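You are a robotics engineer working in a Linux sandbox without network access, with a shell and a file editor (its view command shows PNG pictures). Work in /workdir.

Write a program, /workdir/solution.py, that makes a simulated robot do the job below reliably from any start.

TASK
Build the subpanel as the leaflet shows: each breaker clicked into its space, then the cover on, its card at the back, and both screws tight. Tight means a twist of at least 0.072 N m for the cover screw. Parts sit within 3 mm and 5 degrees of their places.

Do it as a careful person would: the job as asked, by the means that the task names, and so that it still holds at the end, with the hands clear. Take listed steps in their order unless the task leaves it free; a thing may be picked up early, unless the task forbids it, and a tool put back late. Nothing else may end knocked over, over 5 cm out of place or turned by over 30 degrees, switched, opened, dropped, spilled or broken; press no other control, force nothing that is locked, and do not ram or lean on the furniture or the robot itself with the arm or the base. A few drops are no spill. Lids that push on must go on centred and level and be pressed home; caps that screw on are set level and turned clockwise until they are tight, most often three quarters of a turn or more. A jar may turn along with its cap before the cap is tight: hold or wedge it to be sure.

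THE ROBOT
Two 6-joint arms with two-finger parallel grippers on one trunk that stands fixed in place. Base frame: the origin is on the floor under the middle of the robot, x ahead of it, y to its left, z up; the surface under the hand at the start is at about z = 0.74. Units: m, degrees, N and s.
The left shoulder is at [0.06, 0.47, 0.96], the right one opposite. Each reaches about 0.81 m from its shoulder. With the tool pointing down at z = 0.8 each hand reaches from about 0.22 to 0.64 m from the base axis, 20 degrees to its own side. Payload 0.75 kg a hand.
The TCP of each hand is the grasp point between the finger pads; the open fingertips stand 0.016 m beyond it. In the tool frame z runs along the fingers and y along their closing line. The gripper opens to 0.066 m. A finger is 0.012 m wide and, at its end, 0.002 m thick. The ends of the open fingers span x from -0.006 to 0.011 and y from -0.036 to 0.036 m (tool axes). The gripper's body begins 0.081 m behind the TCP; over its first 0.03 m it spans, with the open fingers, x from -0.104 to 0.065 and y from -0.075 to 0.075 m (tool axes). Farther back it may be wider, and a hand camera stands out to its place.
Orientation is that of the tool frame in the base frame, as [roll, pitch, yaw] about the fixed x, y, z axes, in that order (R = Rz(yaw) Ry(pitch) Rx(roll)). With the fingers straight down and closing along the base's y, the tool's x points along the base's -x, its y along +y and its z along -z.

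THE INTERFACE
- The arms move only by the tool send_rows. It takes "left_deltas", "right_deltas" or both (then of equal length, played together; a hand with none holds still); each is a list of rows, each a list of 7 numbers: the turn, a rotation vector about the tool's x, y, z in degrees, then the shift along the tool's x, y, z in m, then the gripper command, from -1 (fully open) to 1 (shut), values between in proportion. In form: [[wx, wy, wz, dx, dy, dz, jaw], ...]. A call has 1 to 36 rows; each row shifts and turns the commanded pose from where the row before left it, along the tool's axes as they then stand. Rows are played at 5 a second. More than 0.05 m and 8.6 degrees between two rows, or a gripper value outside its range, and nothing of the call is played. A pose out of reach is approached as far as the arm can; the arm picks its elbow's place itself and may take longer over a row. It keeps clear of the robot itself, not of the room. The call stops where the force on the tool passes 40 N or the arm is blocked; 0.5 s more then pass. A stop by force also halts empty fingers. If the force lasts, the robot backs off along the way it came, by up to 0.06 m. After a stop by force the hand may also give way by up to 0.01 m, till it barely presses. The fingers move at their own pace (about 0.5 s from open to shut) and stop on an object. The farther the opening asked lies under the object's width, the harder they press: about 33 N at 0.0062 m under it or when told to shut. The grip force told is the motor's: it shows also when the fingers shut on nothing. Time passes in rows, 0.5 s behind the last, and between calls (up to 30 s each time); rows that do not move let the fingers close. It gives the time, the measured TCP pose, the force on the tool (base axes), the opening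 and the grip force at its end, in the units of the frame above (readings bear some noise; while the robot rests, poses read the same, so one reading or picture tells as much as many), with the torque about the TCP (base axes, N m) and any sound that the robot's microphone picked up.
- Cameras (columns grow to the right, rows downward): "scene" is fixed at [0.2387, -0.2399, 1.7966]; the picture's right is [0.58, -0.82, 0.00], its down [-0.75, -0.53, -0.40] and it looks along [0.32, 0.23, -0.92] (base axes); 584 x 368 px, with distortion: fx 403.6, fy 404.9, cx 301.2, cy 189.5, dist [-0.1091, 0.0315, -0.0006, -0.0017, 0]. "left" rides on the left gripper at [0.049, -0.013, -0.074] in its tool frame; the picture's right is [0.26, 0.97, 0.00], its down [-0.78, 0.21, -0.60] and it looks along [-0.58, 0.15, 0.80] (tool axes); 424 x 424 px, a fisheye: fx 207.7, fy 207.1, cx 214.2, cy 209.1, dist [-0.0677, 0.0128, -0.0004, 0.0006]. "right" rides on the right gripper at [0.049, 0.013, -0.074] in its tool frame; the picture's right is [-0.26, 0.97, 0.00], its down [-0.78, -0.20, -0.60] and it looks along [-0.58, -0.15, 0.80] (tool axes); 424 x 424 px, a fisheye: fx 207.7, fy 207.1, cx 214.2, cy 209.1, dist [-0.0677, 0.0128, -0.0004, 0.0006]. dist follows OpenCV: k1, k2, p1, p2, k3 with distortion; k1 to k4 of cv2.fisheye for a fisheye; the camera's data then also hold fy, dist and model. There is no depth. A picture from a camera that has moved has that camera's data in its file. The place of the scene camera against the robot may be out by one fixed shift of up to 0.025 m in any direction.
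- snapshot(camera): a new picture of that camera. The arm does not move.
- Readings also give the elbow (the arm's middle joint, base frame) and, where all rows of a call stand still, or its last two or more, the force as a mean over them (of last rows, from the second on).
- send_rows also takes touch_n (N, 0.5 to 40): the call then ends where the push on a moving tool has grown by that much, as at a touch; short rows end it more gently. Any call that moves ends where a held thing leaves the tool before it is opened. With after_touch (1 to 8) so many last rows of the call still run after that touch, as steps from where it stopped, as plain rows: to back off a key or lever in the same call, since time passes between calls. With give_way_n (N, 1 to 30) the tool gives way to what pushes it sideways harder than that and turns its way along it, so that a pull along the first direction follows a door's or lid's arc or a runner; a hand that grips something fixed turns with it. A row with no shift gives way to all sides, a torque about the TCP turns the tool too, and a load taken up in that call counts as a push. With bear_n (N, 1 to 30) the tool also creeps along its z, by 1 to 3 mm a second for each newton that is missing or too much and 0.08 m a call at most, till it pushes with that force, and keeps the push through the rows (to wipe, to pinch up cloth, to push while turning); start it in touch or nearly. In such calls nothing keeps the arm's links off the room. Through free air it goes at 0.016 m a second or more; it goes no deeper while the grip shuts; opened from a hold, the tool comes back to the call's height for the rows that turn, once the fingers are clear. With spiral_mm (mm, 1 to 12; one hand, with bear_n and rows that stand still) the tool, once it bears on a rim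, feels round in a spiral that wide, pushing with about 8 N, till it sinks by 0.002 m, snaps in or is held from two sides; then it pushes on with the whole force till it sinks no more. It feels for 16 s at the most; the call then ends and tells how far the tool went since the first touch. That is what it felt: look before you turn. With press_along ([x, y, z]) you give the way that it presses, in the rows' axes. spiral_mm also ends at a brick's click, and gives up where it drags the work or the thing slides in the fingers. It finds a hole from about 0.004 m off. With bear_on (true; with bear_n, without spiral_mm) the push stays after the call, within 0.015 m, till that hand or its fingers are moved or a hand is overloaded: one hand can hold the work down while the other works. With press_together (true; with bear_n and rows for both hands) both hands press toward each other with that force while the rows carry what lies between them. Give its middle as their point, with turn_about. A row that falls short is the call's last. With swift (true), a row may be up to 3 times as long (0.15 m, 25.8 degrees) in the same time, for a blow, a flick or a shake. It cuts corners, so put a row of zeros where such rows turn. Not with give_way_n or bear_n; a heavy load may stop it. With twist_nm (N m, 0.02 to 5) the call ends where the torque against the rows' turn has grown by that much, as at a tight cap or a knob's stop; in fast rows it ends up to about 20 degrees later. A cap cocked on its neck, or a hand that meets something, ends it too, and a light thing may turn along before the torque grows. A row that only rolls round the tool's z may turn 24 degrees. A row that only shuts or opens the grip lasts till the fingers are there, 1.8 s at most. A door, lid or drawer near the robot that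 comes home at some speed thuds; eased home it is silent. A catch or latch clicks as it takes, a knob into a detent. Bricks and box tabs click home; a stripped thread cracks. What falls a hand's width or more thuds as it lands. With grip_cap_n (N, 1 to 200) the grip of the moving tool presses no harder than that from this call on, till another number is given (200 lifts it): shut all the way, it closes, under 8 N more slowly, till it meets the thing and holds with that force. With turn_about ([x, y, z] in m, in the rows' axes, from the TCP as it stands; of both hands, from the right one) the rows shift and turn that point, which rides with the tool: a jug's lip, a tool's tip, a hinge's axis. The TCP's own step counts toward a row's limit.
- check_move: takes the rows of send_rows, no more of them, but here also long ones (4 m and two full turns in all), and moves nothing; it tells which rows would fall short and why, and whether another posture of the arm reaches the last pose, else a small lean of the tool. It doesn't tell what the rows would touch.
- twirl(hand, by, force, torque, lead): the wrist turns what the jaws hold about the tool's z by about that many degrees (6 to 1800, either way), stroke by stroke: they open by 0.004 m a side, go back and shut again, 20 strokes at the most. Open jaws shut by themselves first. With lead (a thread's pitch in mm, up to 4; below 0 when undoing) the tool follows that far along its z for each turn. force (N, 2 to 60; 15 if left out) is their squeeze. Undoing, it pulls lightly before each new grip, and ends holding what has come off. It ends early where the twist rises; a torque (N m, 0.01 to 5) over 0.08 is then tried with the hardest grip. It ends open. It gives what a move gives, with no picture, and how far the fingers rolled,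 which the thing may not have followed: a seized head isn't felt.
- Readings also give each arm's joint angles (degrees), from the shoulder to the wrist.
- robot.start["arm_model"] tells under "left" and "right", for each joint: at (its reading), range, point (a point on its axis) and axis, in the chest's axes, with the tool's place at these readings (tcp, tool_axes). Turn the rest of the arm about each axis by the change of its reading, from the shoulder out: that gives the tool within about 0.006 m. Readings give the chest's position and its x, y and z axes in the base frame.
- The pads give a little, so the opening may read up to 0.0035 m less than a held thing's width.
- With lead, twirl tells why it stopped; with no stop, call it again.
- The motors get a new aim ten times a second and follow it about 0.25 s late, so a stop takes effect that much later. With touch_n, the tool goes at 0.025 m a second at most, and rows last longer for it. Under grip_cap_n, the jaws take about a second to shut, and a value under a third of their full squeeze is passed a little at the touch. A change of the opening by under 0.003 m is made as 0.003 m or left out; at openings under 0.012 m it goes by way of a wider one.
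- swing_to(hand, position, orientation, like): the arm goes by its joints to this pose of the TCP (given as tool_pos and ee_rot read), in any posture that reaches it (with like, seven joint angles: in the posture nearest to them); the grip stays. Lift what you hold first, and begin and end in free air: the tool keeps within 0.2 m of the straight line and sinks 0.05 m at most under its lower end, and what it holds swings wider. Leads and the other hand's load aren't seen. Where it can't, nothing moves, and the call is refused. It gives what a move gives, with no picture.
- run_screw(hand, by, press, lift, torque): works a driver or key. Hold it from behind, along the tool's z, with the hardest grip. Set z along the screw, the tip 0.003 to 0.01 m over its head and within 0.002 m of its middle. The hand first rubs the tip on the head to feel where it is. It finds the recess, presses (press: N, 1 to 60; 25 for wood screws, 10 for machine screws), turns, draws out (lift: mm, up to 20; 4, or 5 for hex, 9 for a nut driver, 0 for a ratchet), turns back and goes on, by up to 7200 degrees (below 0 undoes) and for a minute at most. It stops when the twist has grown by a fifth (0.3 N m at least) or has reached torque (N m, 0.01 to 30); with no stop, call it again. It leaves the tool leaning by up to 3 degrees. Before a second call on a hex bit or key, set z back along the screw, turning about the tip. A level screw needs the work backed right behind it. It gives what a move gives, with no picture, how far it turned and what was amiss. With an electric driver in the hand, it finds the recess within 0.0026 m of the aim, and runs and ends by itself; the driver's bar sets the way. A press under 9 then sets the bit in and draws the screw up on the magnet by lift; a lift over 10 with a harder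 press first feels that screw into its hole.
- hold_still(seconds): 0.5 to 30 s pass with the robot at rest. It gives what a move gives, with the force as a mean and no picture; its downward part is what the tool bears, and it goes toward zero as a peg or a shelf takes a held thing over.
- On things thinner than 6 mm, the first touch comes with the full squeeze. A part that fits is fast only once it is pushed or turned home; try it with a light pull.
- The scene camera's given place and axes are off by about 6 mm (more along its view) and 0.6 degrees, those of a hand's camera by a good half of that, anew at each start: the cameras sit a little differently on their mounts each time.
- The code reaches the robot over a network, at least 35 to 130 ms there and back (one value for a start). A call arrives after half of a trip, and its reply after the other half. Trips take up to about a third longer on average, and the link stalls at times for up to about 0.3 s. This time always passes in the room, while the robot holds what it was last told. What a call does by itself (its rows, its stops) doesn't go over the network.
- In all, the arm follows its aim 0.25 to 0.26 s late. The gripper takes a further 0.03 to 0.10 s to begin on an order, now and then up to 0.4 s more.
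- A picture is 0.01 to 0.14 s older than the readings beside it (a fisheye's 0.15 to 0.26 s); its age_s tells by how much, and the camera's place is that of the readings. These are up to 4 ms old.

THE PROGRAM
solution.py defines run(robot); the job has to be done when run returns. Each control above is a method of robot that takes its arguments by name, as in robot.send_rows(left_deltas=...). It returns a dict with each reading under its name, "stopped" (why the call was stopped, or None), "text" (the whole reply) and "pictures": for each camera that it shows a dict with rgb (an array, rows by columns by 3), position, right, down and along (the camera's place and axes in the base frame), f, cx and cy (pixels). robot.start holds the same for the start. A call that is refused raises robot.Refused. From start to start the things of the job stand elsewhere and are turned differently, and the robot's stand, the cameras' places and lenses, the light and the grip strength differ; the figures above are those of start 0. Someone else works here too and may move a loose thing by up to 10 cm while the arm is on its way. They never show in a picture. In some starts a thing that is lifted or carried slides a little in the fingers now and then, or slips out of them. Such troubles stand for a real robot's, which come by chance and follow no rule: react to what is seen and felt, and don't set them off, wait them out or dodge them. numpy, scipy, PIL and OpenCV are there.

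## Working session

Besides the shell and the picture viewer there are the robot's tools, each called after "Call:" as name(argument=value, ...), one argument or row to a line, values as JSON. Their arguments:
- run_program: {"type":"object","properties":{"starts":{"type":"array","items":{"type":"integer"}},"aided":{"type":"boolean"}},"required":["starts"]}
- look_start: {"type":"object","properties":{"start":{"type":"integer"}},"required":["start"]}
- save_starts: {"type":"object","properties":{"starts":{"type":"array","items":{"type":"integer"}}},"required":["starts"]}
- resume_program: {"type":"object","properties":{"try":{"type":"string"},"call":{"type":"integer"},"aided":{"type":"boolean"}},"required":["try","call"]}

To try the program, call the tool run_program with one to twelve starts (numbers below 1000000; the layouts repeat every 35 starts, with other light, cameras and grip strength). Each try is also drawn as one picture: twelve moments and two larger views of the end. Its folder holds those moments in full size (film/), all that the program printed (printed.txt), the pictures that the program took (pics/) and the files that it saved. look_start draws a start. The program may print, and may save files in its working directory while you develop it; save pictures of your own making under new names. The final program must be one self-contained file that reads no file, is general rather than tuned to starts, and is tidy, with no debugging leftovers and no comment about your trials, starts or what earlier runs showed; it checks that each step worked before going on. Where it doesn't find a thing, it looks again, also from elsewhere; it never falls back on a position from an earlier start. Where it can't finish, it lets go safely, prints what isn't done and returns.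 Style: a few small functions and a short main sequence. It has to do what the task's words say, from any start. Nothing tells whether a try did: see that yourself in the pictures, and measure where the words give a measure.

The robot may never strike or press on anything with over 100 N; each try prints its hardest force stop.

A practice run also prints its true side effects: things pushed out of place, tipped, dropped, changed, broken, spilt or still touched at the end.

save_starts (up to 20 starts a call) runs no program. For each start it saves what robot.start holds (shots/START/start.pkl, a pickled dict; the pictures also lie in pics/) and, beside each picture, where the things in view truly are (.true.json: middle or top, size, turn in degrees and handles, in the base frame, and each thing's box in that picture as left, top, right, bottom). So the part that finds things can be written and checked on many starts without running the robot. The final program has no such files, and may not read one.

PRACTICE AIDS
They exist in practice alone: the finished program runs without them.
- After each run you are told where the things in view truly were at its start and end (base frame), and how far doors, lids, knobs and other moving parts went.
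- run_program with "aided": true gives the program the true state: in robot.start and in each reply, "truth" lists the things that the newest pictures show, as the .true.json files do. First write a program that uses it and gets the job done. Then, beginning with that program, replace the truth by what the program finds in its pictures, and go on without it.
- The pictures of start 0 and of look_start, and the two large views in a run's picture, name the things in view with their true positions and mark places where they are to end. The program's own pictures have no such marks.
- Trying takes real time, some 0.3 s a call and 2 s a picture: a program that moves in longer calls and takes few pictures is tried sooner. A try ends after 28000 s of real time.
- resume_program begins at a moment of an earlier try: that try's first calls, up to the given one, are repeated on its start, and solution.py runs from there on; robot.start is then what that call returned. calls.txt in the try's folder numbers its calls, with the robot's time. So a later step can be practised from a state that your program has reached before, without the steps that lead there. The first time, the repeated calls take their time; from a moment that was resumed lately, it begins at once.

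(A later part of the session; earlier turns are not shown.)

Call:
run_program(
  starts=[85,86,87,79,41,55,47,64,73,84,54,100],
  aided=true,
)

```text
start 85: the program ran to its end; ended at 1537 s after 730 calls; force stops 0; side effects: none; picture: runs/049_start85/film.png
truly, at the start (base frame, m): panel cover middle [0.69, 0.241, 0.756], turned -93.0 degrees; double breaker middle [0.644, -0.302, 0.765], turned 178.0 degrees; single breaker middle [0.314, -0.004, 0.752], turned -120.0 degrees; single breaker middle [0.391, -0.237, 0.782], turned -83.0 degrees; single breaker middle [0.518, 0.129, 0.752], turned -44.0 degrees; single breaker middle [0.416, -0.336, 0.782], turned -102.0 degrees; single breaker middle [0.387, 0.159, 0.752], turned 44.0 degrees; single breaker middle [0.459, -0.487, 0.752], turned -64.0 degrees; cover screw middle [0.53, -0.389, 0.743], turned 54.0 degrees; panel screwdriver middle [0.408, -0.1, 0.755], turned -91.0 degrees; subpanel box middle [0.57, -0.1, 0.777], turned -90.0 degrees
truly, at the end (base frame, m): panel cover middle [0.637, 0.246, 0.756], turned -107.0 degrees; double breaker middle [0.644, -0.302, 0.765], turned 178.0 degrees; single breaker middle [0.535, -0.385, 0.778], turned 154.0 degrees; single breaker middle [0.281, -0.341, 0.782], turned -150.0 degrees; single breaker middle [0.399, 0.321, 0.782], turned 165.0 degrees; single breaker middle [0.416, -0.336, 0.782], turned -102.0 degrees; single breaker middle [0.387, 0.159, 0.752], turned 44.0 degrees; single breaker middle [0.445, -0.49, 0.752], turned -66.0 degrees; cover screw middle [0.567, -0.321, 0.743], turned -46.0 degrees; cover screw holder middle [0.6, -0.43, 0.749], turned -90.0 degrees; subpanel box middle [0.321, -0.093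, 0.777], turned -94.0 degrees; leaflet middle [0.84, -0.145, 0.873], turned -91.0 degrees; panel screwdriver middle [0.278, -0.576, 0.755], turned 136.0 degrees
calls 730 t 1537 cpu 97

start 86: the program ran to its end; ended at 1782 s after 900 calls; force stops 3, the hardest at 46 N; side effects: none; picture: runs/049_start86/film.png
truly, at the start (base frame, m): panel cover middle [0.684, 0.424, 0.756], turned -114.0 degrees; double breaker middle [0.665, -0.193, 0.765], turned -1.0 degrees; single breaker middle [0.439, 0.285, 0.782], turned -88.0 degrees; single breaker middle [0.385, -0.124, 0.782], turned -73.0 degrees; single breaker middle [0.324, 0.193, 0.752], turned -52.0 degrees; single breaker middle [0.518, -0.194, 0.752], turned -101.0 degrees; single breaker middle [0.435, 0.427, 0.752], turned 30.0 degrees; single breaker middle [0.437, -0.346, 0.752], turned 107.0 degrees; panel screwdriver middle [0.436, 0.049, 0.755], turned -89.0 degrees; subpanel box middle [0.57, 0.05, 0.777], turned -90.0 degrees; cover screw holder middle [0.6, -0.28, 0.749], turned -90.0 degrees
truly, at the end (base frame, m): panel cover middle [0.328, -0.178, 0.856], turned -84.0 degrees; double breaker middle [0.665, -0.193, 0.765], turned -1.0 degrees; single breaker middle [0.462, -0.069, 0.782], turned 104.0 degrees; single breaker middle [0.455, -0.505, 0.782], turned -91.0 degrees; single breaker middle [0.404, 0.235, 0.752], turned 14.0 degrees; single breaker middle [0.517, -0.267, 0.782], turned -75.0 degrees; single breaker middle [0.435, 0.427, 0.752], turned 30.0 degrees; single breaker middle [0.517, -0.407, 0.782], turned -91.0 degrees; cover screw middle [0.272, -0.415, 0.743], turned 127.0 degrees; cover screw middle [0.342, -0.242, 0.755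], turned -148.0 degrees; subpanel box middle [0.327, -0.18, 0.777], turned -84.0 degrees; cover screw holder middle [0.6, -0.28, 0.749], turned -90.0 degrees; panel screwdriver middle [0.253, -0.5, 0.755], turned 119.0 degrees
EXC RuntimeError('call cap')
calls 901 t 1782 cpu 79

start 87: the program ran to its end; ended at 1785 s after 900 calls; force stops 0; side effects: sub screw2 is still touched; picture: runs/049_start87/film.png
truly, at the start (base frame, m): panel cover middle [0.715, 0.246, 0.756], turned -11.0 degrees; double breaker middle [0.651, -0.267, 0.765], turned -111.0 degrees; single breaker middle [0.296, 0.061, 0.752], turned -169.0 degrees; single breaker middle [0.346, -0.12, 0.752], turned -60.0 degrees; single breaker middle [0.513, 0.195, 0.752], turned -178.0 degrees; single breaker middle [0.412, -0.333, 0.752], turned 154.0 degrees; single breaker middle [0.475, 0.301, 0.752], turned -103.0 degrees; single breaker middle [0.329, -0.465, 0.752], turned 167.0 degrees; panel screwdriver middle [0.435, -0.123, 0.755], turned -92.0 degrees; subpanel box middle [0.57, -0.05, 0.777], turned -90.0 degrees
truly, at the end (base frame, m): panel cover middle [0.32, -0.173, 0.821], turned -93.0 degrees; double breaker middle [0.651, -0.267, 0.765], turned -111.0 degrees; single breaker middle [0.504, -0.105, 0.782], turned 15.0 degrees; single breaker middle [0.522, -0.284, 0.782], turned -76.0 degrees; single breaker middle [0.488, 0.476, 0.782], turned 105.0 degrees; single breaker middle [0.498, -0.544, 0.782], turned -121.0 degrees; single breaker middle [0.342, 0.317, 0.782], turned -31.0 degrees; single breaker middle [0.379, -0.502, 0.782], turned 59.0 degrees; cover screw middle [0.322, -0.289, 0.841], turned 49.0 degrees; subpanel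 box middle [0.32, -0.173, 0.777], turned -93.0 degrees; cover screw holder middle [0.6, -0.38, 0.749], turned -90.0 degrees; panel screwdriver middle [0.275, -0.573, 0.755], turned 136.0 degrees
EXC RuntimeError('call cap')
calls 901 t 1785 cpu 66

start 79: the program ran to its end; ended at 1748 s after 900 calls; force stops 0; side effects: sub screw2 is still touched; picture: runs/049_start79/film.png
truly, at the start (base frame, m): panel cover middle [0.72, 0.277, 0.756], turned 103.0 degrees; double breaker middle [0.613, -0.316, 0.765], turned 175.0 degrees; single breaker middle [0.465, 0.123, 0.752], turned 179.0 degrees; single breaker middle [0.307, -0.146, 0.752], turned 20.0 degrees; single breaker middle [0.552, 0.222, 0.782], turned -81.0 degrees; single breaker middle [0.317, -0.344, 0.752], turned 9.0 degrees; single breaker middle [0.357, 0.271, 0.752], turned 122.0 degrees; single breaker middle [0.364, -0.507, 0.752], turned -15.0 degrees; cover screw middle [0.503, -0.297, 0.743], turned -96.0 degrees; cover screw middle [0.618, -0.546, 0.743], turned -69.0 degrees; panel screwdriver middle [0.403, -0.065, 0.755], turned -94.0 degrees; subpanel box middle [0.57, -0.1, 0.777], turned -90.0 degrees
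truly, at the end (base frame, m): panel cover middle [0.318, -0.173, 0.821], turned -93.0 degrees; double breaker middle [0.613, -0.316, 0.765], turned 175.0 degrees; single breaker middle [0.323, 0.405, 0.782], turned 165.0 degrees; single breaker middle [0.44, -0.362, 0.752], turned 74.0 degrees; single breaker middle [0.46, 0.179, 0.782], turned 15.0 degrees; single breaker middle [0.5, -0.501, 0.752], turned 44.0 degrees; single breaker middle [0.357, 0.271, 0.752], turned 122.0 degrees; single breaker middle [0.364, -0.507, 0.752], turned -15.0 degrees; cover screw middle [0.311, -0.295, 0.827], turned 48.0 degrees; subpanel box middle [0.317, -0.173, 0.777], turned -93.0 degrees; panel screwdriver middle [0.261, -0.572, 0.755], turned 118.0 degrees; cover screw holder middle [0.6, -0.43, 0.749], turned -90.0 degrees
EXC RuntimeError('call cap')
calls 901 t 1748 cpu 77

start 41: the program ran to its end; ended at 1741 s after 900 calls; force stops 0; side effects: none; picture: runs/049_start41/film.png
truly, at the start (base frame, m): panel cover middle [0.689, 0.294, 0.756], turned -102.0 degrees; double breaker middle [0.642, -0.28, 0.765], turned 80.0 degrees; single breaker middle [0.373, 0.123, 0.752], turned 110.0 degrees; single breaker middle [0.52, -0.252, 0.752], turned 103.0 degrees; single breaker middle [0.478, 0.249, 0.752], turned -9.0 degrees; single breaker middle [0.328, -0.194, 0.752], turned 89.0 degrees; single breaker middle [0.34, 0.293, 0.752], turned -40.0 degrees; single breaker middle [0.314, -0.357, 0.752], turned 168.0 degrees; cover screw middle [0.513, -0.333, 0.743], turned 21.0 degrees; panel screwdriver middle [0.43, -0.07, 0.755], turned -97.0 degrees; subpanel box middle [0.57, -0.05, 0.777], turned -90.0 degrees
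truly, at the end (base frame, m): panel cover middle [0.313, -0.173, 0.821], turned -93.0 degrees; double breaker middle [0.642, -0.28, 0.765], turned 80.0 degrees; single breaker middle [0.492, -0.098, 0.782], turned -76.0 degrees; single breaker middle [0.493, -0.421, 0.782], turned -75.0 degrees; single breaker middle [0.413, 0.4, 0.782], turned 165.0 degrees; single breaker middle [0.435, -0.341, 0.782], turned -45.0 degrees; single breaker middle [0.34, 0.293, 0.752], turned -40.0 degrees; single breaker middle [0.394, -0.5, 0.782], turned -76.0 degrees; cover screw middle [0.551, -0.538, 0.743], turned 166.0 degrees; cover screw holder middle [0.6, -0.38, 0.749], turned -90.0 degrees; panel screwdriver middle [0.294, -0.582, 0.755], turned -89.0 degrees; cable staple box middle [0.87, -0.57, 0.755], turned -98.0 degrees
EXC RuntimeError('call cap')
calls 901 t 1740 cpu 66

start 55: the program ran to its end; ended at 1754 s after 900 calls; force stops 0; side effects: sub screw1 is still touched; picture: runs/049_start55/film.png
truly, at the start (base frame, m): panel cover middle [0.647, 0.319, 0.756], turned -92.0 degrees; double breaker middle [0.662, -0.231, 0.765], turned -180.0 degrees; single breaker middle [0.415, 0.198, 0.752], turned -105.0 degrees; single breaker middle [0.469, -0.204, 0.752], turned 144.0 degrees; single breaker middle [0.499, 0.324, 0.752], turned -160.0 degrees; single breaker middle [0.419, -0.282, 0.782], turned -100.0 degrees; single breaker middle [0.381, 0.388, 0.752], turned 109.0 degrees; single breaker middle [0.533, -0.324, 0.752], turned -4.0 degrees; cover screw holder middle [0.6, -0.33, 0.749], turned -90.0 degrees; panel screwdriver middle [0.424, -0.024, 0.755], turned -77.0 degrees
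truly, at the end (base frame, m): panel cover middle [0.329, -0.169, 0.821], turned -84.0 degrees; double breaker middle [0.662, -0.231, 0.765], turned -180.0 degrees; single breaker middle [0.425, 0.201, 0.782], turned 45.0 degrees; single breaker middle [0.466, -0.499, 0.782], turned -30.0 degrees; single breaker middle [0.468, -0.06, 0.782], turned 150.0 degrees; single breaker middle [0.504, -0.201, 0.782], turned -150.0 degrees; single breaker middle [0.381, 0.388, 0.752], turned 109.0 degrees; single breaker middle [0.533, -0.324, 0.752], turned -4.0 degrees; cover screw middle [0.316, -0.051, 0.837], turned -59.0 degrees; subpanel box middle [0.328, -0.17, 0.777], turned -84.0 degrees; cover screw holder middle [0.6, -0.33, 0.749], turned -90.0 degrees
EXC RuntimeError('call cap')
calls 901 t 1754 cpu 71

start 47: the program ran to its end; ended at 920 s after 489 calls; force stops 0; side effects: none; picture: runs/049_start47/film.png
truly, at the start (base frame, m): panel cover middle [0.628, 0.336, 0.756], turned 170.0 degrees; double breaker middle [0.649, -0.295, 0.765], turned 90.0 degrees; single breaker middle [0.397, 0.133, 0.782], turned -120.0 degrees; single breaker middle [0.298, -0.157, 0.752], turned -137.0 degrees; single breaker middle [0.28, 0.065, 0.752], turned 170.0 degrees; single breaker middle [0.46, -0.329, 0.752], turned -121.0 degrees; single breaker middle [0.604, 0.173, 0.782], turned 103.0 degrees; single breaker middle [0.412, -0.486, 0.752], turned -144.0 degrees; panel screwdriver middle [0.414, -0.086, 0.755], turned -103.0 degrees; subpanel box middle [0.57, -0.05, 0.777], turned -90.0 degrees
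truly, at the end (base frame, m): panel cover middle [0.315, -0.172, 0.828], turned -90.0 degrees; double breaker middle [0.649, -0.295, 0.765], turned 90.0 degrees; single breaker middle [0.501, -0.102, 0.782], turned -76.0 degrees; single breaker middle [0.478, -0.204, 0.782], turned 60.0 degrees; single breaker middle [0.563, -0.502, 0.782], turned -136.0 degrees; single breaker middle [0.46, -0.329, 0.752], turned -121.0 degrees; single breaker middle [0.604, 0.173, 0.782], turned 103.0 degrees; single breaker middle [0.412, -0.486, 0.752], turned -144.0 degrees; cover screw middle [0.308, -0.044, 0.83], turned -98.0 degrees; subpanel box middle [0.318, -0.17, 0.777], turned -92.0 degrees; cover screw holder middle [0.6, -0.38, 0.749], turned -90.0 degrees
calls 489 t 920 cpu 35

start 64: the program ran to its end; ended at 627 s after 312 calls; force stops 0; side effects: sub cover is still touched; picture: runs/049_start64/film.png
truly, at the start (base frame, m): panel cover middle [0.609, 0.383, 0.756], turned -101.0 degrees; double breaker middle [0.649, -0.234, 0.765], turned 179.0 degrees; single breaker middle [0.413, 0.145, 0.782], turned -95.0 degrees; single breaker middle [0.536, -0.212, 0.752], turned -100.0 degrees; single breaker middle [0.322, 0.167, 0.752], turned 15.0 degrees; single breaker middle [0.475, -0.295, 0.752], turned 45.0 degrees; single breaker middle [0.394, 0.336, 0.752], turned -7.0 degrees; single breaker middle [0.306, -0.199, 0.752], turned -134.0 degrees; cover screw middle [0.578, -0.33, 0.743], turned 179.0 degrees; panel screwdriver middle [0.407, -0.017, 0.755], turned -84.0 degrees; subpanel box middle [0.57, 0.0, 0.777], turned -90.0 degrees
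truly, at the end (base frame, m): panel cover middle [0.535, 0.3, 0.756], turned -101.0 degrees; double breaker middle [0.649, -0.234, 0.765], turned 179.0 degrees; single breaker middle [0.354, -0.438, 0.782], turned -59.0 degrees; single breaker middle [0.496, -0.438, 0.782], turned -105.0 degrees; single breaker middle [0.321, 0.167, 0.752], turned 30.0 degrees; single breaker middle [0.475, -0.295, 0.752], turned 45.0 degrees; single breaker middle [0.394, 0.336, 0.752], turned -7.0 degrees; single breaker middle [0.315, -0.34, 0.782], turned 90.0 degrees; panel screwdriver middle [0.356, -0.556, 0.755], turned 46.0 degrees; subpanel box middle [0.312, -0.081, 0.777], turned -86.0 degrees; electrical tape roll middle [0.89, 0.45, 0.75], turned -90.0 degrees
calls 312 t 627 cpu 43

start 73: the program ran to its end; ended at 1840 s after 900 calls; force stops 0; side effects: none; picture: runs/049_start73/film.png
truly, at the start (base frame, m): panel cover middle [0.741, 0.255, 0.756], turned -93.0 degrees; double breaker middle [0.613, -0.279, 0.765], turned -103.0 degrees; single breaker middle [0.351, 0.072, 0.752], turned 170.0 degrees; single breaker middle [0.318, -0.172, 0.752], turned 159.0 degrees; single breaker middle [0.577, 0.188, 0.752], turned 107.0 degrees; single breaker middle [0.449, -0.383, 0.752], turned -173.0 degrees; single breaker middle [0.4, 0.312, 0.752], turned 80.0 degrees; single breaker middle [0.437, -0.539, 0.752], turned -62.0 degrees; panel screwdriver middle [0.417, -0.093, 0.755], turned -91.0 degrees; subpanel box middle [0.57, -0.1, 0.777], turned -90.0 degrees
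truly, at the end (base frame, m): panel cover middle [0.739, 0.255, 0.756], turned -94.0 degrees; double breaker middle [0.607, -0.29, 0.765], turned -87.0 degrees; single breaker middle [0.361, 0.177, 0.782], turned -120.0 degrees; single breaker middle [0.32, -0.338, 0.782], turned 60.0 degrees; single breaker middle [0.502, 0.418, 0.752], turned 44.0 degrees; single breaker middle [0.421, -0.379, 0.782], turned 75.0 degrees; single breaker middle [0.4, 0.312, 0.752], turned 80.0 degrees; single breaker middle [0.437, -0.539, 0.752], turned -62.0 degrees; electrical tape roll middle [0.89, 0.35, 0.75], turned -90.0 degrees; panel screwdriver middle [0.271, -0.577, 0.755], turned 136.0 degrees; cover screw holder middle [0.66, -0.457, 0.749], turned -102.0 degrees
EXC RuntimeError('call cap')
calls 901 t 1840 cpu 105

start 84: the program ran to its end; ended at 1727 s after 900 calls; force stops 0; side effects: sub screw1 is still touched; sub screw1 does not stay where it was left; picture: runs/049_start84/film.png
truly, at the start (base frame, m): panel cover middle [0.728, 0.271, 0.756], turned 120.0 degrees; double breaker middle [0.613, -0.309, 0.765], turned -10.0 degrees; single breaker middle [0.524, 0.134, 0.752], turned 161.0 degrees; single breaker middle [0.424, -0.26, 0.752], turned -22.0 degrees; single breaker middle [0.388, 0.065, 0.782], turned -51.0 degrees; single breaker middle [0.463, -0.37, 0.752], turned -173.0 degrees; single breaker middle [0.499, 0.286, 0.752], turned -89.0 degrees; single breaker middle [0.381, -0.515, 0.752], turned 98.0 degrees; panel screwdriver middle [0.433, -0.091, 0.755], turned -58.0 degrees; subpanel box middle [0.62, -0.1, 0.777], turned -90.0 degrees; cover screw holder middle [0.65, -0.43, 0.749], turned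 -90.0 degrees
truly, at the end (base frame, m): panel cover middle [0.325, -0.169, 0.821], turned -93.0 degrees; double breaker middle [0.613, -0.309, 0.765], turned -10.0 degrees; single breaker middle [0.448, 0.243, 0.782], turned 60.0 degrees; single breaker middle [0.487, -0.239, 0.782], turned 60.0 degrees; single breaker middle [0.508, -0.498, 0.782], turned -30.0 degrees; single breaker middle [0.463, -0.37, 0.752], turned -173.0 degrees; single breaker middle [0.363, 0.302, 0.782], turned -30.0 degrees; single breaker middle [0.381, -0.515, 0.752], turned 98.0 degrees; cover screw middle [0.334, -0.05, 0.839], turned -57.0 degrees; subpanel box middle [0.324, -0.17, 0.777], turned -93.0 degrees
EXC RuntimeError('call cap')
calls 901 t 1727 cpu 85

start 54: the program ran to its end; ended at 1483 s after 766 calls; force stops 0; side effects: none; picture: runs/049_start54/film.png
truly, at the start (base frame, m): panel cover middle [0.613, 0.196, 0.756], turned -65.0 degrees; double breaker middle [0.662, -0.371, 0.765], turned 144.0 degrees; single breaker middle [0.349, -0.021, 0.752], turned -89.0 degrees; single breaker middle [0.46, -0.342, 0.752], turned -92.0 degrees; single breaker middle [0.384, 0.082, 0.752], turned 115.0 degrees; single breaker middle [0.492, -0.416, 0.782], turned -90.0 degrees; single breaker middle [0.386, 0.217, 0.752], turned 179.0 degrees; single breaker middle [0.479, -0.529, 0.752], turned -151.0 degrees; panel screwdriver middle [0.435, -0.147, 0.755], turned -89.0 degrees; subpanel box middle [0.57, -0.15, 0.777], turned -90.0 degrees
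truly, at the end (base frame, m): panel cover middle [0.311, -0.173, 0.821], turned -95.0 degrees; double breaker middle [0.66, -0.37, 0.765], turned 142.0 degrees; single breaker middle [0.481, -0.16, 0.782], turned -75.0 degrees; single breaker middle [0.46, -0.342, 0.752], turned -92.0 degrees; single breaker middle [0.361, -0.461, 0.782], turned -44.0 degrees; single breaker middle [0.492, -0.416, 0.782], turned -90.0 degrees; single breaker middle [0.441, 0.261, 0.782], turned 60.0 degrees; single breaker middle [0.479, -0.529, 0.752], turned -151.0 degrees; cover screw middle [0.299, -0.293, 0.819], turned -27.0 degrees; cover screw middle [0.324, -0.051, 0.819], turned 46.0 degrees; subpanel box middle [0.311, -0.172, 0.777], turned -95.0 degrees
calls 766 t 1483 cpu 51

start 100: the program ran to its end; ended at 1641 s after 900 calls; force stops 0; side effects: sub screw1 is still touched; picture: runs/049_start100/film.png
truly, at the start (base frame, m): panel cover middle [0.662, 0.391, 0.756], turned -78.0 degrees; double breaker middle [0.636, -0.172, 0.765], turned -100.0 degrees; single breaker middle [0.487, 0.248, 0.782], turned -63.0 degrees; single breaker middle [0.503, -0.149, 0.752], turned 96.0 degrees; single breaker middle [0.346, 0.228, 0.752], turned 153.0 degrees; single breaker middle [0.293, -0.124, 0.752], turned -95.0 degrees; single breaker middle [0.401, 0.364, 0.752], turned -26.0 degrees; single breaker middle [0.396, -0.296, 0.752], turned 2.0 degrees; cover screw middle [0.418, -0.205, 0.743], turned -155.0 degrees; panel screwdriver middle [0.418, -0.003, 0.755], turned -92.0 degrees; subpanel box middle [0.57, 0.05, 0.777], turned -90.0 degrees; cover screw holder middle [0.6, -0.28, 0.749], turned -90.0 degrees
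truly, at the end (base frame, m): panel cover middle [0.325, -0.174, 0.821], turned -84.0 degrees; double breaker middle [0.636, -0.172, 0.765], turned -100.0 degrees; single breaker middle [0.458, -0.057, 0.782], turned -75.0 degrees; single breaker middle [0.499, -0.314, 0.782], turned 105.0 degrees; single breaker middle [0.396, 0.243, 0.782], turned 45.0 degrees; single breaker middle [0.498, -0.153, 0.782], turned 15.0 degrees; single breaker middle [0.357, 0.362, 0.752], turned 120.0 degrees; single breaker middle [0.519, -0.416, 0.782], turned -90.0 degrees; cover screw middle [0.311, -0.051, 0.827], turned -36.0 degrees; subpanel box middle [0.325, -0.173, 0.777], turned -84.0 degrees; cover screw holder middle [0.6, -0.28, 0.749], turned -90.0 degrees; panel screwdriver middle [0.273, -0.493, 0.755], turned 135.0 degrees
EXC RuntimeError('call cap')
calls 901 t 1641 cpu 54
```

```bash
cd /workdir; for r in runs/049_*; do echo == $r; grep -E "SETBACK|TRIAL|CHECKPOINT|Error" $r/log.txt | cut -d' ' -f1,3- | cut -c1-120; done
```

```text
== runs/049_start100
[503 CHECKPOINT pushed
[571 TRIAL -1 0 False off [-0. -0.] tilt 4 over 0.0025 calls 10 true tilt [5] 0.0078
[586 TRIAL -1 1 False off [0.4 0.8] tilt 4 over 0.0015 calls 10 true tilt [4] 0.0078
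[614 TRIAL -1 2 False off [-0.3  1.5] tilt 0 over 0.0015 calls 24 true tilt [3] 0.0078
[633 TRIAL -1 3 False off [-0.1  0.8] tilt 0 over 0.0015 calls 10 true tilt [2] 0.0078
[650 TRIAL -1 4 False off [0.2 0.5] tilt 4 over 0.0025 calls 10 true tilt [4] 0.0078
[665 TRIAL -1 5 False off [-0.5  0.3] tilt 4 over 0.0015 calls 10 true tilt [4] 0.0078
[681 TRIAL -1 6 True off [0.1 0.8] tilt 0 over 0.0025 calls 11 true tilt [1] 0.0078
[760 TRIAL 1 0 False off [-0.  0.] tilt 4 over 0.0015 calls 10 true tilt [5] 0.0078
[783 TRIAL 1 1 True off [-0.2  0.4] tilt 0 over 0.0025 calls 17 true tilt [2] 0.0078
[806 TRIAL 1 2 True off [-0.6 -0.4] tilt 0 over 0.0025 calls 16 true tilt [2] 0.0078
[826 TRIAL 1 3 True off [-0.4 -0.6] tilt 4 over 0.0025 calls 11 true tilt [2] 0.0078
[856 TRIAL 1 4 False off [0.1 0.7] tilt 0 over 0.0015 calls 22 true tilt [4] 0.0078
[882 TRIAL 1 5 True off [-0.  -0.4] tilt 0 over 0.0025 calls 16 true tilt [3] 0.0078
   if s.n>CAP: raise RuntimeError("call cap")
RuntimeError: cap
== runs/049_start41
[415 CHECKPOINT pushed
[497 TRIAL -1 0 False off [ 0. -0.] tilt 0 over 0.0025 calls 22 true tilt [2] 0.0078
[528 TRIAL -1 1 True off [1.2 0.7] tilt 0 over 0.0015 calls 21 true tilt [1] 0.0078
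[561 TRIAL -1 2 False off [ 0.5 -0.5] tilt 0 over 0.0015 calls 24 true tilt [13] 0.0078
[578 TRIAL -1 3 False off [-1.4 -0.4] tilt 0 over 0.0015 calls 10 true tilt [10] 0.0078
[602 TRIAL -1 4 True off [-0.   0.6] tilt 4 over 0.0025 calls 15 true tilt [7] 0.0078
[624 TRIAL -1 5 True off [-0.1 -0.4] tilt 4 over 0.0025 calls 13 true tilt [8] 0.0078
[655 TRIAL -1 6 False off [-1.1  0.5] tilt 0 over 0.0015 calls 25 true tilt [14] 0.0078
[691 TRIAL -1 7 False off [-0.1 -2.4] tilt 0 over 0.0025 calls 27 true tilt [13] 0.0078
[730 TRIAL -1 8 False off [-0.1 -1.1] tilt 4 over 0.0025 calls 29 true tilt [6] 0.0078
[758 SETBACK the screw is not in the fingers
   if s.n>CAP: raise RuntimeError("call cap")
RuntimeError: cap
== runs/049_start47
[295 CHECKPOINT pushed
[343 TRIAL -1 0 False off [0. 0.] tilt 0 over 0.0025 calls 27 true tilt [9] 0.0076
[374 TRIAL -1 1 True off [-0.  0.] tilt 4 over 0.0015 calls 23 true tilt [32] 0.0024
[486 TRIAL 1 0 False off [ 0. -0.] tilt 4 over 0.0015 calls 10 true tilt [27] 0.0077
== runs/049_start54
[294 CHECKPOINT pushed
[340 TRIAL -1 0 False off [-0.  0.] tilt 0 over 0.0015 calls 24 true tilt [2] 0.0079
[365 TRIAL -1 1 True off [-0.3 -0.1] tilt 4 over 0.0025 calls 17 true tilt [9] 0.0079
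[396 TRIAL -1 2 False off [0.3 0.3] tilt 0 over 0.0015 calls 25 true tilt [7] 0.0079
[429 TRIAL -1 3 False off [-0.3  0.8] tilt 0 over 0.0015 calls 24 true tilt [16] 0.0079
[471 TRIAL -1 4 False off [-0.1 -1.2] tilt 0 over 0.0015 calls 32 true tilt [26] 0.0079
[498 SETBACK the screw is not in the fingers
[696 TRIAL 1 0 False off [0. 0.] tilt 4 over 0.0015 calls 25 true tilt [3] 0.0077
[730 TRIAL 1 1 False off [-0.8  0.9] tilt 4 over 0.0015 calls 24 true tilt [18] 0.0077
[763 TRIAL 1 2 False off [-0.9 -0.1] tilt 0 over 0.0015 calls 23 true tilt [32] 0.0077
== runs/049_start55
[436 CHECKPOINT pushed
[503 TRIAL -1 0 False off [0. 0.] tilt 4 over 0.0025 calls 10 true tilt [5] 0.0078
[520 TRIAL -1 1 False off [-1.9  0.3] tilt 4 over 0.0015 calls 10 true tilt [4] 0.0078
[550 TRIAL -1 2 False off [0.4 1. ] tilt 4 over 0.0025 calls 24 true tilt [8] 0.0078
[569 TRIAL -1 3 False off [-0.2  0.9] tilt 4 over 0.0015 calls 10 true tilt [9] 0.0078
[600 TRIAL -1 4 False off [0.7 0.4] tilt 4 over 0.0025 calls 23 true tilt [11] 0.0078
[636 TRIAL -1 5 False off [-0.8 -0.5] tilt 0 over 0.0025 calls 29 true tilt [8] 0.0078
[655 TRIAL -1 6 False off [-0.4 -0.5] tilt 0 over 0.0025 calls 10 true tilt [11] 0.0078
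[675 TRIAL -1 7 False off [ 0.8 -0.2] tilt 4 over 0.0025 calls 10 true tilt [15] 0.0078
[695 TRIAL -1 8 False off [-0.4  0.1] tilt 4 over 0.0025 calls 10 true tilt [15] 0.0078
[722 SETBACK the screw is not in the fingers
[892 TRIAL 1 0 True off [ 0. -0.] tilt 0 over 0.0025 calls 25 true tilt [5] 0.0078
   if s.n>CAP: raise RuntimeError("call cap")
RuntimeError: cap
== runs/049_start64
[177 SETBACK the box is not where it was
[312 SETBACK the cover is not where it was
== runs/049_start73
[734 SETBACK the cover cannot be taken
   if s.n>CAP: raise RuntimeError("call cap")
RuntimeError: cap
== runs/049_start79
[432 SETBACK the cover cannot be taken
[627 CHECKPOINT pushed
[711 TRIAL -1 0 False off [-0. -0.] tilt 4 over 0.0025 calls 27 true tilt [4] 0.0077
[739 TRIAL -1 1 True off [ 0.7 -0.2] tilt 4 over 0.0015 calls 20 true tilt [4] 0.008
[757 TRIAL -1 2 True off [0.4 0.6] tilt 0 over 0.0025 calls 12 true tilt [1] 0.0077
[787 TRIAL -1 3 False off [-0.   0.9] tilt 4 over 0.0025 calls 23 true tilt [5] 0.0077
[815 TRIAL -1 4 False off [-0.3  0.5] tilt 0 over 0.0015 calls 23 true tilt [0] 0.0077
[854 TRIAL -1 5 True off [0.1 0.3] tilt 4 over 0.0025 calls 29 true tilt [4] 0.0077
[874 TRIAL -1 6 False off [-0.5  0.4] tilt 0 over 0.0025 calls 10 true tilt [21] 0.0077
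   if s.n>CAP: raise RuntimeError("call cap")
RuntimeError: cap
== runs/049_start84
[490 CHECKPOINT pushed
[567 TRIAL -1 0 True off [0. 0.] tilt 4 over 0.0015 calls 19 true tilt [3] 0.0078
[606 TRIAL -1 1 False off [0.9 0.7] tilt 4 over 0.0015 calls 34 true tilt [2] 0.0078
[625 TRIAL -1 2 False off [-0.4  0.1] tilt 4 over 0.0025 calls 10 true tilt [4] 0.0078
[642 TRIAL -1 3 True off [-0.6 -0.1] tilt 0 over 0.0015 calls 12 true tilt [10] 0.0078
[660 TRIAL -1 4 True off [-0.1 -0.3] tilt 0 over 0.0025 calls 12 true tilt [12] 0.0078
[675 TRIAL -1 5 False off [0.2 0.9] tilt 4 over 0.0015 calls 10 true tilt [7] 0.0078
[699 TRIAL -1 6 True off [-1.1  0.5] tilt 4 over 0.0025 calls 19 true tilt [7] 0.0078
[702 SETBACK no screw can be taken
[862 TRIAL 1 0 True off [0. 0.] tilt 0 over 0.0015 calls 11 true tilt [1] 0.0078
[879 TRIAL 1 1 False off [-0.5 -0.1] tilt 0 over 0.0015 calls 10 true tilt [3] 0.0078
[897 TRIAL 1 2 False off [0.4 0.2] tilt 4 over 0.0015 calls 10 true tilt [6] 0.0078
   if s.n>CAP: raise RuntimeError("call cap")
RuntimeError: cap
== runs/049_start85
[109 SETBACK the right arm was stopped on its way
[730 SETBACK the cover cannot be taken
== runs/049_start86
[109 SETBACK the red is not where it was
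[434 SETBACK the right arm was stopped on its way
[578 CHECKPOINT pushed
[655 TRIAL -1 0 False off [0. 0.] tilt 0 over 0.0025 calls 22 true tilt [1] 0.0078
[674 TRIAL -1 1 False off [ 0.5 -0.1] tilt 4 over 0.0015 calls 10 true tilt [6] 0.0078
[691 TRIAL -1 2 False off [-0.1  0.2] tilt 4 over 0.0015 calls 10 true tilt [7] 0.0078
[722 TRIAL -1 3 False off [-0.2  1.1] tilt 0 over 0.0015 calls 25 true tilt [] 0.0
[724 SETBACK the screw is not in the fingers
[895 TRIAL -1 0 False off [-0.  0.] tilt 4 over 0.0025 calls 10 true tilt [] 0.0027
[897 SETBACK the screw is not in the fingers
   if s.n>CAP: raise RuntimeError("call cap")
RuntimeError: cap
== runs/049_start87
[345 SETBACK the cover cannot be taken
[598 CHECKPOINT pushed
[681 TRIAL -1 0 False off [-0.  0.] tilt 0 over 0.0025 calls 24 true tilt [1] 0.0078
[706 TRIAL -1 1 True off [ 0.5 -0.3] tilt 0 over 0.0015 calls 17 true tilt [2] 0.0078
[736 TRIAL -1 2 False off [0.1 0.7] tilt 0 over 0.0025 calls 23 true tilt [3] 0.0078
[775 TRIAL -1 3 False off [0.1 0.9] tilt 0 over 0.0025 calls 30 true tilt [4] 0.0078
[795 TRIAL -1 4 False off [0.4 1. ] tilt 4 over 0.0025 calls 10 true tilt [9] 0.0078
[834 TRIAL -1 5 False off [-0.2  0.7] tilt 4 over 0.0015 calls 29 true tilt [10] 0.0078
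[854 TRIAL -1 6 False off [0.  1.4] tilt 0 over 0.0015 calls 10 true tilt [6] 0.0078
[892 TRIAL -1 7 False off [-0.6  0.4] tilt 4 over 0.0015 calls 29 true tilt [12] 0.0078
   if s.n>CAP: raise RuntimeError("call cap")
RuntimeError: cap
```

```bash
cd /workdir; for s in 100 54 87 79; do echo == $s; grep -E "  feel" runs/049_start$s/log.txt | cut -d' ' -f6- | sed -E 's/,-?[0-9.]+,/,/g' | cut -c1-330 | head -7; done; grep -E "  feel" runs/049_start87/log.txt | head -1
```

```text
== 100
-2.6,10.3 -2.3,9.9 -1.2,8.4 -1.8,8.0 -2.5,7.5 -2.7,7.4 -2.3,7.6 -2.3,7.5 -2.7,7.1 -2.1,4.4 [-0.8  0.2  2.2]
-1.4,9.2 -1.6,9.1 -2.4,8.4 -2.9,8.0 -2.6,7.7 -2.6,7.3 -2.3,7.4 -2.6,7.1 -2.3,6.3 -0.9,3.6 [-3.1 -0.9  1. ]
-1.5,11.6 -1.6,9.6 -2.5,8.2 -1.4,5.4 -1.3,4.4 -2.6,1.8 -3.2,1.0 -3.5,0.4* -2.7,-1.6 -2.7,-1.6* -2.6,-1.6* -2.6,-1.5* -2.5,-1.6* -2.6,-1.6* -2.5,-1.6* -2.5,-1.6* -2.4,-1.6* -2.4,-1.6* -2.5,-1.6* -2.4,-1.6* -2.3,-1.6* -2.1,-1.6* -2.0,-1.6* -1.9,-1.6 [-1.3 -0.4  6.5]
-7.2,12.0 -5.6,15.2 -4.3,16.7 -2.8,18.1 -2.4,17.4 -1.9,16.2 -1.7,14.5 -1.7,11.2 -1.6,10.8 -1.6,9.4 [-1.4 -0.6  2.4]
-1.2,8.9 -1.9,9.0 -2.4,8.6 -2.7,8.2 -2.9,8.1 -2.8,8.1 -1.7,8.4 -2.5,7.6 -1.8,5.7 -1.7,4.2 [-1.8 -0.4  1.7]
-2.1,9.8 -1.6,9.0 -2.4,7.8 -2.6,7.6 -2.6,7.6 -2.6,7.5 -2.6,7.3 -2.7,7.0 -1.7,5.8 -1.6,4.7 [-0.9 -0.4  1.6]
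-1.8,10.3 0.1,8.7 -1.7,6.7 -1.9,5.7 -1.7,3.8 -1.9,1.8 -2.2,-0.2 -1.9,-2.2 -1.5,-4.3 -1.4,-6.6 -1.3,-9.0 [0.9 0.2 3.1]
== 54
-1.8,11.3 -2.1,9.2 -1.9,6.7 -2.6,5.6 -2.0,3.5 -2.8,1.9 -2.4,-0.5 -2.4,-2.1 -2.6,-2.6* -2.7,-2.8* -2.3,-2.9* -2.4,-3.0* -2.2,-2.9* -2.0,-3.0* -1.6,-3.0* -1.5,-3.0* -1.3,-3.0* -1.1,-3.1* -1.1,-3.1* -1.2,-3.2* -1.2,-3.1* -1.0,-3.2* -1.0,-3.2* -0.7,-3.2 [-2.9 -2.3  5.6]
-3.4,10.3 -2.1,10.0 -2.0,10.0 -1.8,9.9 -2.2,9.3 -2.1,9.2 -2.4,7.4 -1.7,6.3 -1.7,4.2 -2.1,1.8 -2.3,-0.1 -0.9,-3.2 -0.8,-3.3* -0.3,-3.4* 0.5,-3.9* 1.2,-6.6 1.7,-10.0 [-2.4 -4.2  1.4]
-2.5,10.3 -1.2,7.9 -0.2,6.2 -1.3,4.9 -2.1,3.5 -1.9,1.8 -2.1,0.1 -2.8,-2.0 -2.3,-3.5 -2.3,-3.5* -2.1,-3.6* -1.3,-3.6* -1.2,-3.6* -1.1,-3.6* -0.8,-3.6* -0.8,-3.7* -0.8,-3.7* -0.7,-3.7* -0.8,-3.6* -0.7,-3.6* -0.6,-3.7* -0.7,-3.7* -0.6,-3.7* -0.4,-3.8* -0.2,-3.7 [-1.1  0.   6.6]
-3.4,9.4 -0.5,5.5 -0.5,4.9 -2.4,2.8 -2.3,1.3 -2.9,-0.2 -2.8,-2.5 -2.9,-3.9 -2.9,-3.9* -2.4,-3.9* -2.0,-3.7* -1.9,-3.7* -1.0,-4.0* -1.1,-4.0* -0.8,-4.0* -0.8,-4.0* -0.5,-4.1* -0.6,-4.1* -0.3,-4.2* -0.3,-4.2* -0.3,-4.3* -0.2,-4.3* -0.1,-4.2* 0.1,-4.2 [-2.5 -1.7  6.1]
-1.3,10.6 -1.9,10.2 -2.7,9.9 -3.2,9.5 -3.2,9.4 -2.9,9.3 -2.5,9.3 -0.4,6.1 -0.1,4.9 -1.9,2.9 -2.2,1.6 -2.2,0.3 -2.3,-1.1 -2.7,-2.3 -3.4,-3.0 -3.1,-3.8 -3.3,-4.3* -3.0,-4.4* -2.6,-4.5* -2.5,-4.7* -1.9,-5.0* -1.6,-5.1* -1.5,-5.1* -1.4,-5.1* -1.5,-5.2* -1.3,-5.2* -1.2,-5.2* -1.1,-5.2* -0.6,-5.5* -0.6,-5.5* -0.7,-5.5* -0.3,-5.4 [-4.3
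-5.5,5.7 -1.7,6.3 -1.8,4.4 -1.7,2.1 -1.9,0.4 -1.7,-0.2* -1.6,-0.1* -1.3,-0.1* -1.0,-0.0* -0.8,-0.1* -0.6,-0.2* -0.3,-0.2* -0.2,-0.1* 0.0,-0.1* 0.1,-0.2* 0.2,-0.3* -0.1,-1.2 -0.3,-1.5* -0.0,-3.2 -0.2,-3.4* 0.0,-4.2 0.1,-4.4* 0.1,-5.8 -0.1,-5.9* -0.1,-7.3 [-3.2 -3.2  1. ]
-6.2,8.1 -1.0,7.2 -1.5,5.8 -1.6,4.7 -1.5,1.7 -1.6,0.4 -1.5,0.2* -1.8,-1.6 -1.8,-1.9* -2.0,-3.4 -1.9,-3.3* -1.9,-3.4* -2.0,-3.4* -2.0,-3.5* -1.9,-3.4* -1.9,-3.5* -1.9,-3.6* -1.9,-3.5* -1.9,-3.5* -1.8,-3.5* -1.7,-3.5* -1.6,-3.5* -1.5,-3.6* -1.4,-3.7 [ 1.4 -1.9  6.4]
== 87
-1.4,10.8 -2.0,9.5 -3.1,7.4 -2.3,4.2 -2.1,3.4 -2.4,1.9 -2.4,-0.0 -3.4,-1.9 -3.1,-2.1* -2.7,-2.2* -2.5,-2.2* -2.6,-2.2* -2.5,-2.2* -2.4,-2.0* -2.4,-2.0* -2.4,-2.0* -2.1,-2.1* -2.2,-2.1* -2.1,-2.1* -2.1,-2.1* -2.0,-2.1* -1.9,-2.1* -1.8,-2.1* -1.7,-2.1 [ 0.  -0.9  7.4]
-2.0,8.4 -1.7,7.2 -1.8,5.5 -1.6,2.4 -1.5,0.6 -1.3,-1.2 -1.4,-1.9 -1.3,-2.3* -1.2,-2.3* -0.9,-3.3 -0.7,-4.0 -1.0,-4.3* -0.9,-4.8* -0.6,-6.0 -0.8,-6.5* -0.4,-8.2 0.0,-9.0 [-0.7 -0.7  1.7]
-1.8,9.0 -1.3,7.3 -1.5,5.9 -1.1,3.4 -1.5,1.4 -2.4,-0.6 -2.5,-2.3 -2.4,-2.3* -2.2,-2.3* -1.6,-2.4* -1.2,-2.4* -1.1,-2.4* -0.9,-2.5* -0.9,-2.6* -0.8,-2.5* -0.7,-2.6* -0.8,-2.6* -0.7,-2.6* -0.8,-2.6* -0.9,-2.7* -0.8,-2.7* -0.8,-2.6* -0.6,-2.6 [-3.7 -2.8  6.8]
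-1.1,12.1 -1.2,12.2 -2.6,11.0 -3.3,10.4 -3.2,10.4 -2.7,10.7 -2.1,9.3 -0.1,7.3 -2.2,5.1 -2.1,2.5 -1.3,1.2 -1.5,-0.0 -1.6,-1.8 -1.5,-2.6 -1.4,-2.6* -1.4,-2.6* -1.1,-2.7* -1.0,-2.6* -1.0,-2.7* -0.7,-2.7* -0.8,-2.7* -0.8,-2.8* -0.9,-2.8* -0.7,-2.7* -0.7,-2.8* -0.6,-2.8* -0.6,-2.7* -0.6,-2.7* -0.5,-2.8* -0.4,-2.8 [0.1 0.8 4.7]
-2.7,10.1 -2.4,10.4 -2.4,10.5 -2.3,10.5 -2.8,9.9 -2.0,9.1 -1.9,8.6 -2.1,7.5 -2.0,6.2 -0.6,3.1 [-2.  -0.3  1.6]
-1.7,10.4 -2.0,9.8 -2.2,9.3 -2.5,8.8 -2.5,8.7 -2.5,8.7 -1.7,6.5 -1.5,6.0 -1.7,4.1 -1.6,1.9 -2.0,-0.0 -1.9,-1.6 -2.2,-2.1* -1.9,-2.8 -1.7,-2.9* -1.7,-2.8* -1.4,-2.9* -1.2,-2.9* -0.7,-3.0* -0.6,-3.1* -0.3,-3.1* -0.3,-3.0* -0.3,-3.1* -0.3,-3.1* -0.1,-3.2* -0.0,-3.2* -0.1,-3.0* 0.0,-3.1* -0.0,-3.1 [-4.5 -2.2  5.7]
-5.9,12.0 -3.7,13.7 -1.8,13.9 -1.5,13.9 -1.9,13.6 -2.3,12.7 -1.7,10.7 -1.5,9.0 -1.7,7.1 -1.4,4.4 [-2.4 -0.9  2.2]
== 79
-1.1,9.7 -1.3,9.3 -2.6,8.4 -2.5,8.1 -2.7,7.7 -1.8,7.0 -1.8,7.0 -1.2,4.8 -1.4,3.2 -1.1,1.0 -2.0,-1.1 -2.1,-1.1* -2.3,-1.2* -2.4,-1.2* -2.4,-1.2* -2.5,-1.2* -2.4,-1.2* -2.3,-1.3* -2.3,-1.2* -2.3,-1.2* -2.3,-1.3* -2.3,-1.3* -2.2,-1.3* -2.1,-1.3* -2.0,-1.3* -1.9,-1.3* -1.9,-1.4 [-1.3  0.1  9.6]
-1.3,9.7 -1.5,9.5 -2.2,9.1 -2.7,8.7 -2.9,8.6 -2.7,8.3 -1.3,7.0 -1.7,6.0 -2.5,4.3 -2.7,1.8 -2.0,0.3 -2.6,-1.1 -2.3,-1.3* -1.5,-1.3* -1.3,-1.4* -1.3,-4.4 -1.4,-4.8* -0.7,-6.8 -0.8,-7.2* -0.5,-8.5 [-0.9 -1.3  1.3]
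-1.4,9.6 -0.7,7.8 -2.2,6.0 -1.7,4.7 -1.0,2.1 -1.5,-0.8 -1.3,-1.5 -1.3,-1.5* -0.5,-3.7 -0.5,-3.9* 0.0,-7.4 -0.1,-9.9 [-3.8 -2.1  1.8]
-2.3,8.8 -1.3,7.6 0.1,4.7 -1.2,2.7 -1.8,-0.3 -2.1,-1.6 -2.0,-1.7* -2.0,-1.7* -1.9,-1.7* -1.8,-1.7* -1.6,-1.8* -1.6,-1.8* -1.5,-1.8* -1.3,-1.8* -1.3,-1.8* -1.2,-1.9* -0.9,-3.8 -0.9,-3.8* -0.8,-3.7* -0.6,-3.8* -0.5,-3.8* -0.4,-3.8* -0.5,-3.8 [-2.7 -1.   7.1]
-1.6,8.8 -1.5,6.0 -1.0,4.6 -1.6,3.0 -1.8,1.2 -2.8,-0.1 -2.5,-1.7 -2.9,-1.9* -3.1,-1.9* -3.4,-1.8* -3.6,-1.8* -3.6,-1.8* -3.6,-1.8* -3.6,-1.9* -3.7,-1.9* -3.7,-1.9* -3.6,-2.0* -3.4,-2.0* -3.2,-1.9* -3.3,-1.9* -3.2,-2.0* -3.1,-1.9* -3.1,-1.9 [-3.1 -2.3  4.4]
-4.4,10.6 -3.4,11.3 -2.4,11.3 -1.1,10.9 -1.0,10.8 -1.9,10.1 -2.0,8.5 -2.6,7.2 -1.8,5.4 -1.8,3.0 -2.0,0.4 -1.2,-1.7 -1.1,-1.7* -0.7,-1.8* 0.2,-4.1 0.2,-4.1* 0.2,-4.1* 0.3,-4.1* 0.2,-4.1* 0.2,-4.1* 0.1,-4.1* 0.3,-4.1* 0.3,-4.1* 0.4,-4.1* 0.4,-4.1* 0.6,-4.2* 0.7,-4.2* 1.8,-7.5 1.6,-9.6 [-3.  -2.9  2.7]
-5.6,12.0 -2.4,13.8 -2.3,13.8 -2.3,13.7 -2.3,13.7 -1.7,11.8 -1.6,10.1 -2.0,8.9 -2.1,7.2 -2.5,5.7 [0.7 1.1 2.3]
[680 1397s]   feel -1.4,-0.0,10.8 -2.0,-0.0,9.5 -3.1,0.1,7.4 -2.3,0.4,4.2 -2.1,0.2,3.4 -2.4,0.4,1.9 -2.4,0.4,-0.0 -3.4,0.2,-1.9 -3.1,0.3,-2.1* -2.7,0.1,-2.2* -2.5,0.1,-2.2* -2.6,0.0,-2.2* -2.5,0.0,-2.2* -2.4,-0.1,-2.0* -2.4,-0.1,-2.0* -2.4,0.0,-2.0* -2.1,0.1,-2.1* -2.2,0.2,-2.1* -2.1,0.0,-2.1* -2.1,-0.0,-2.1* -2.0,-0.0,-2.1* -1.9,-0.1,-2.1* -1.8,0.1,-2.1* -1.7,-0.1,-2.1 [ 0.  -0.9  7.4]
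```

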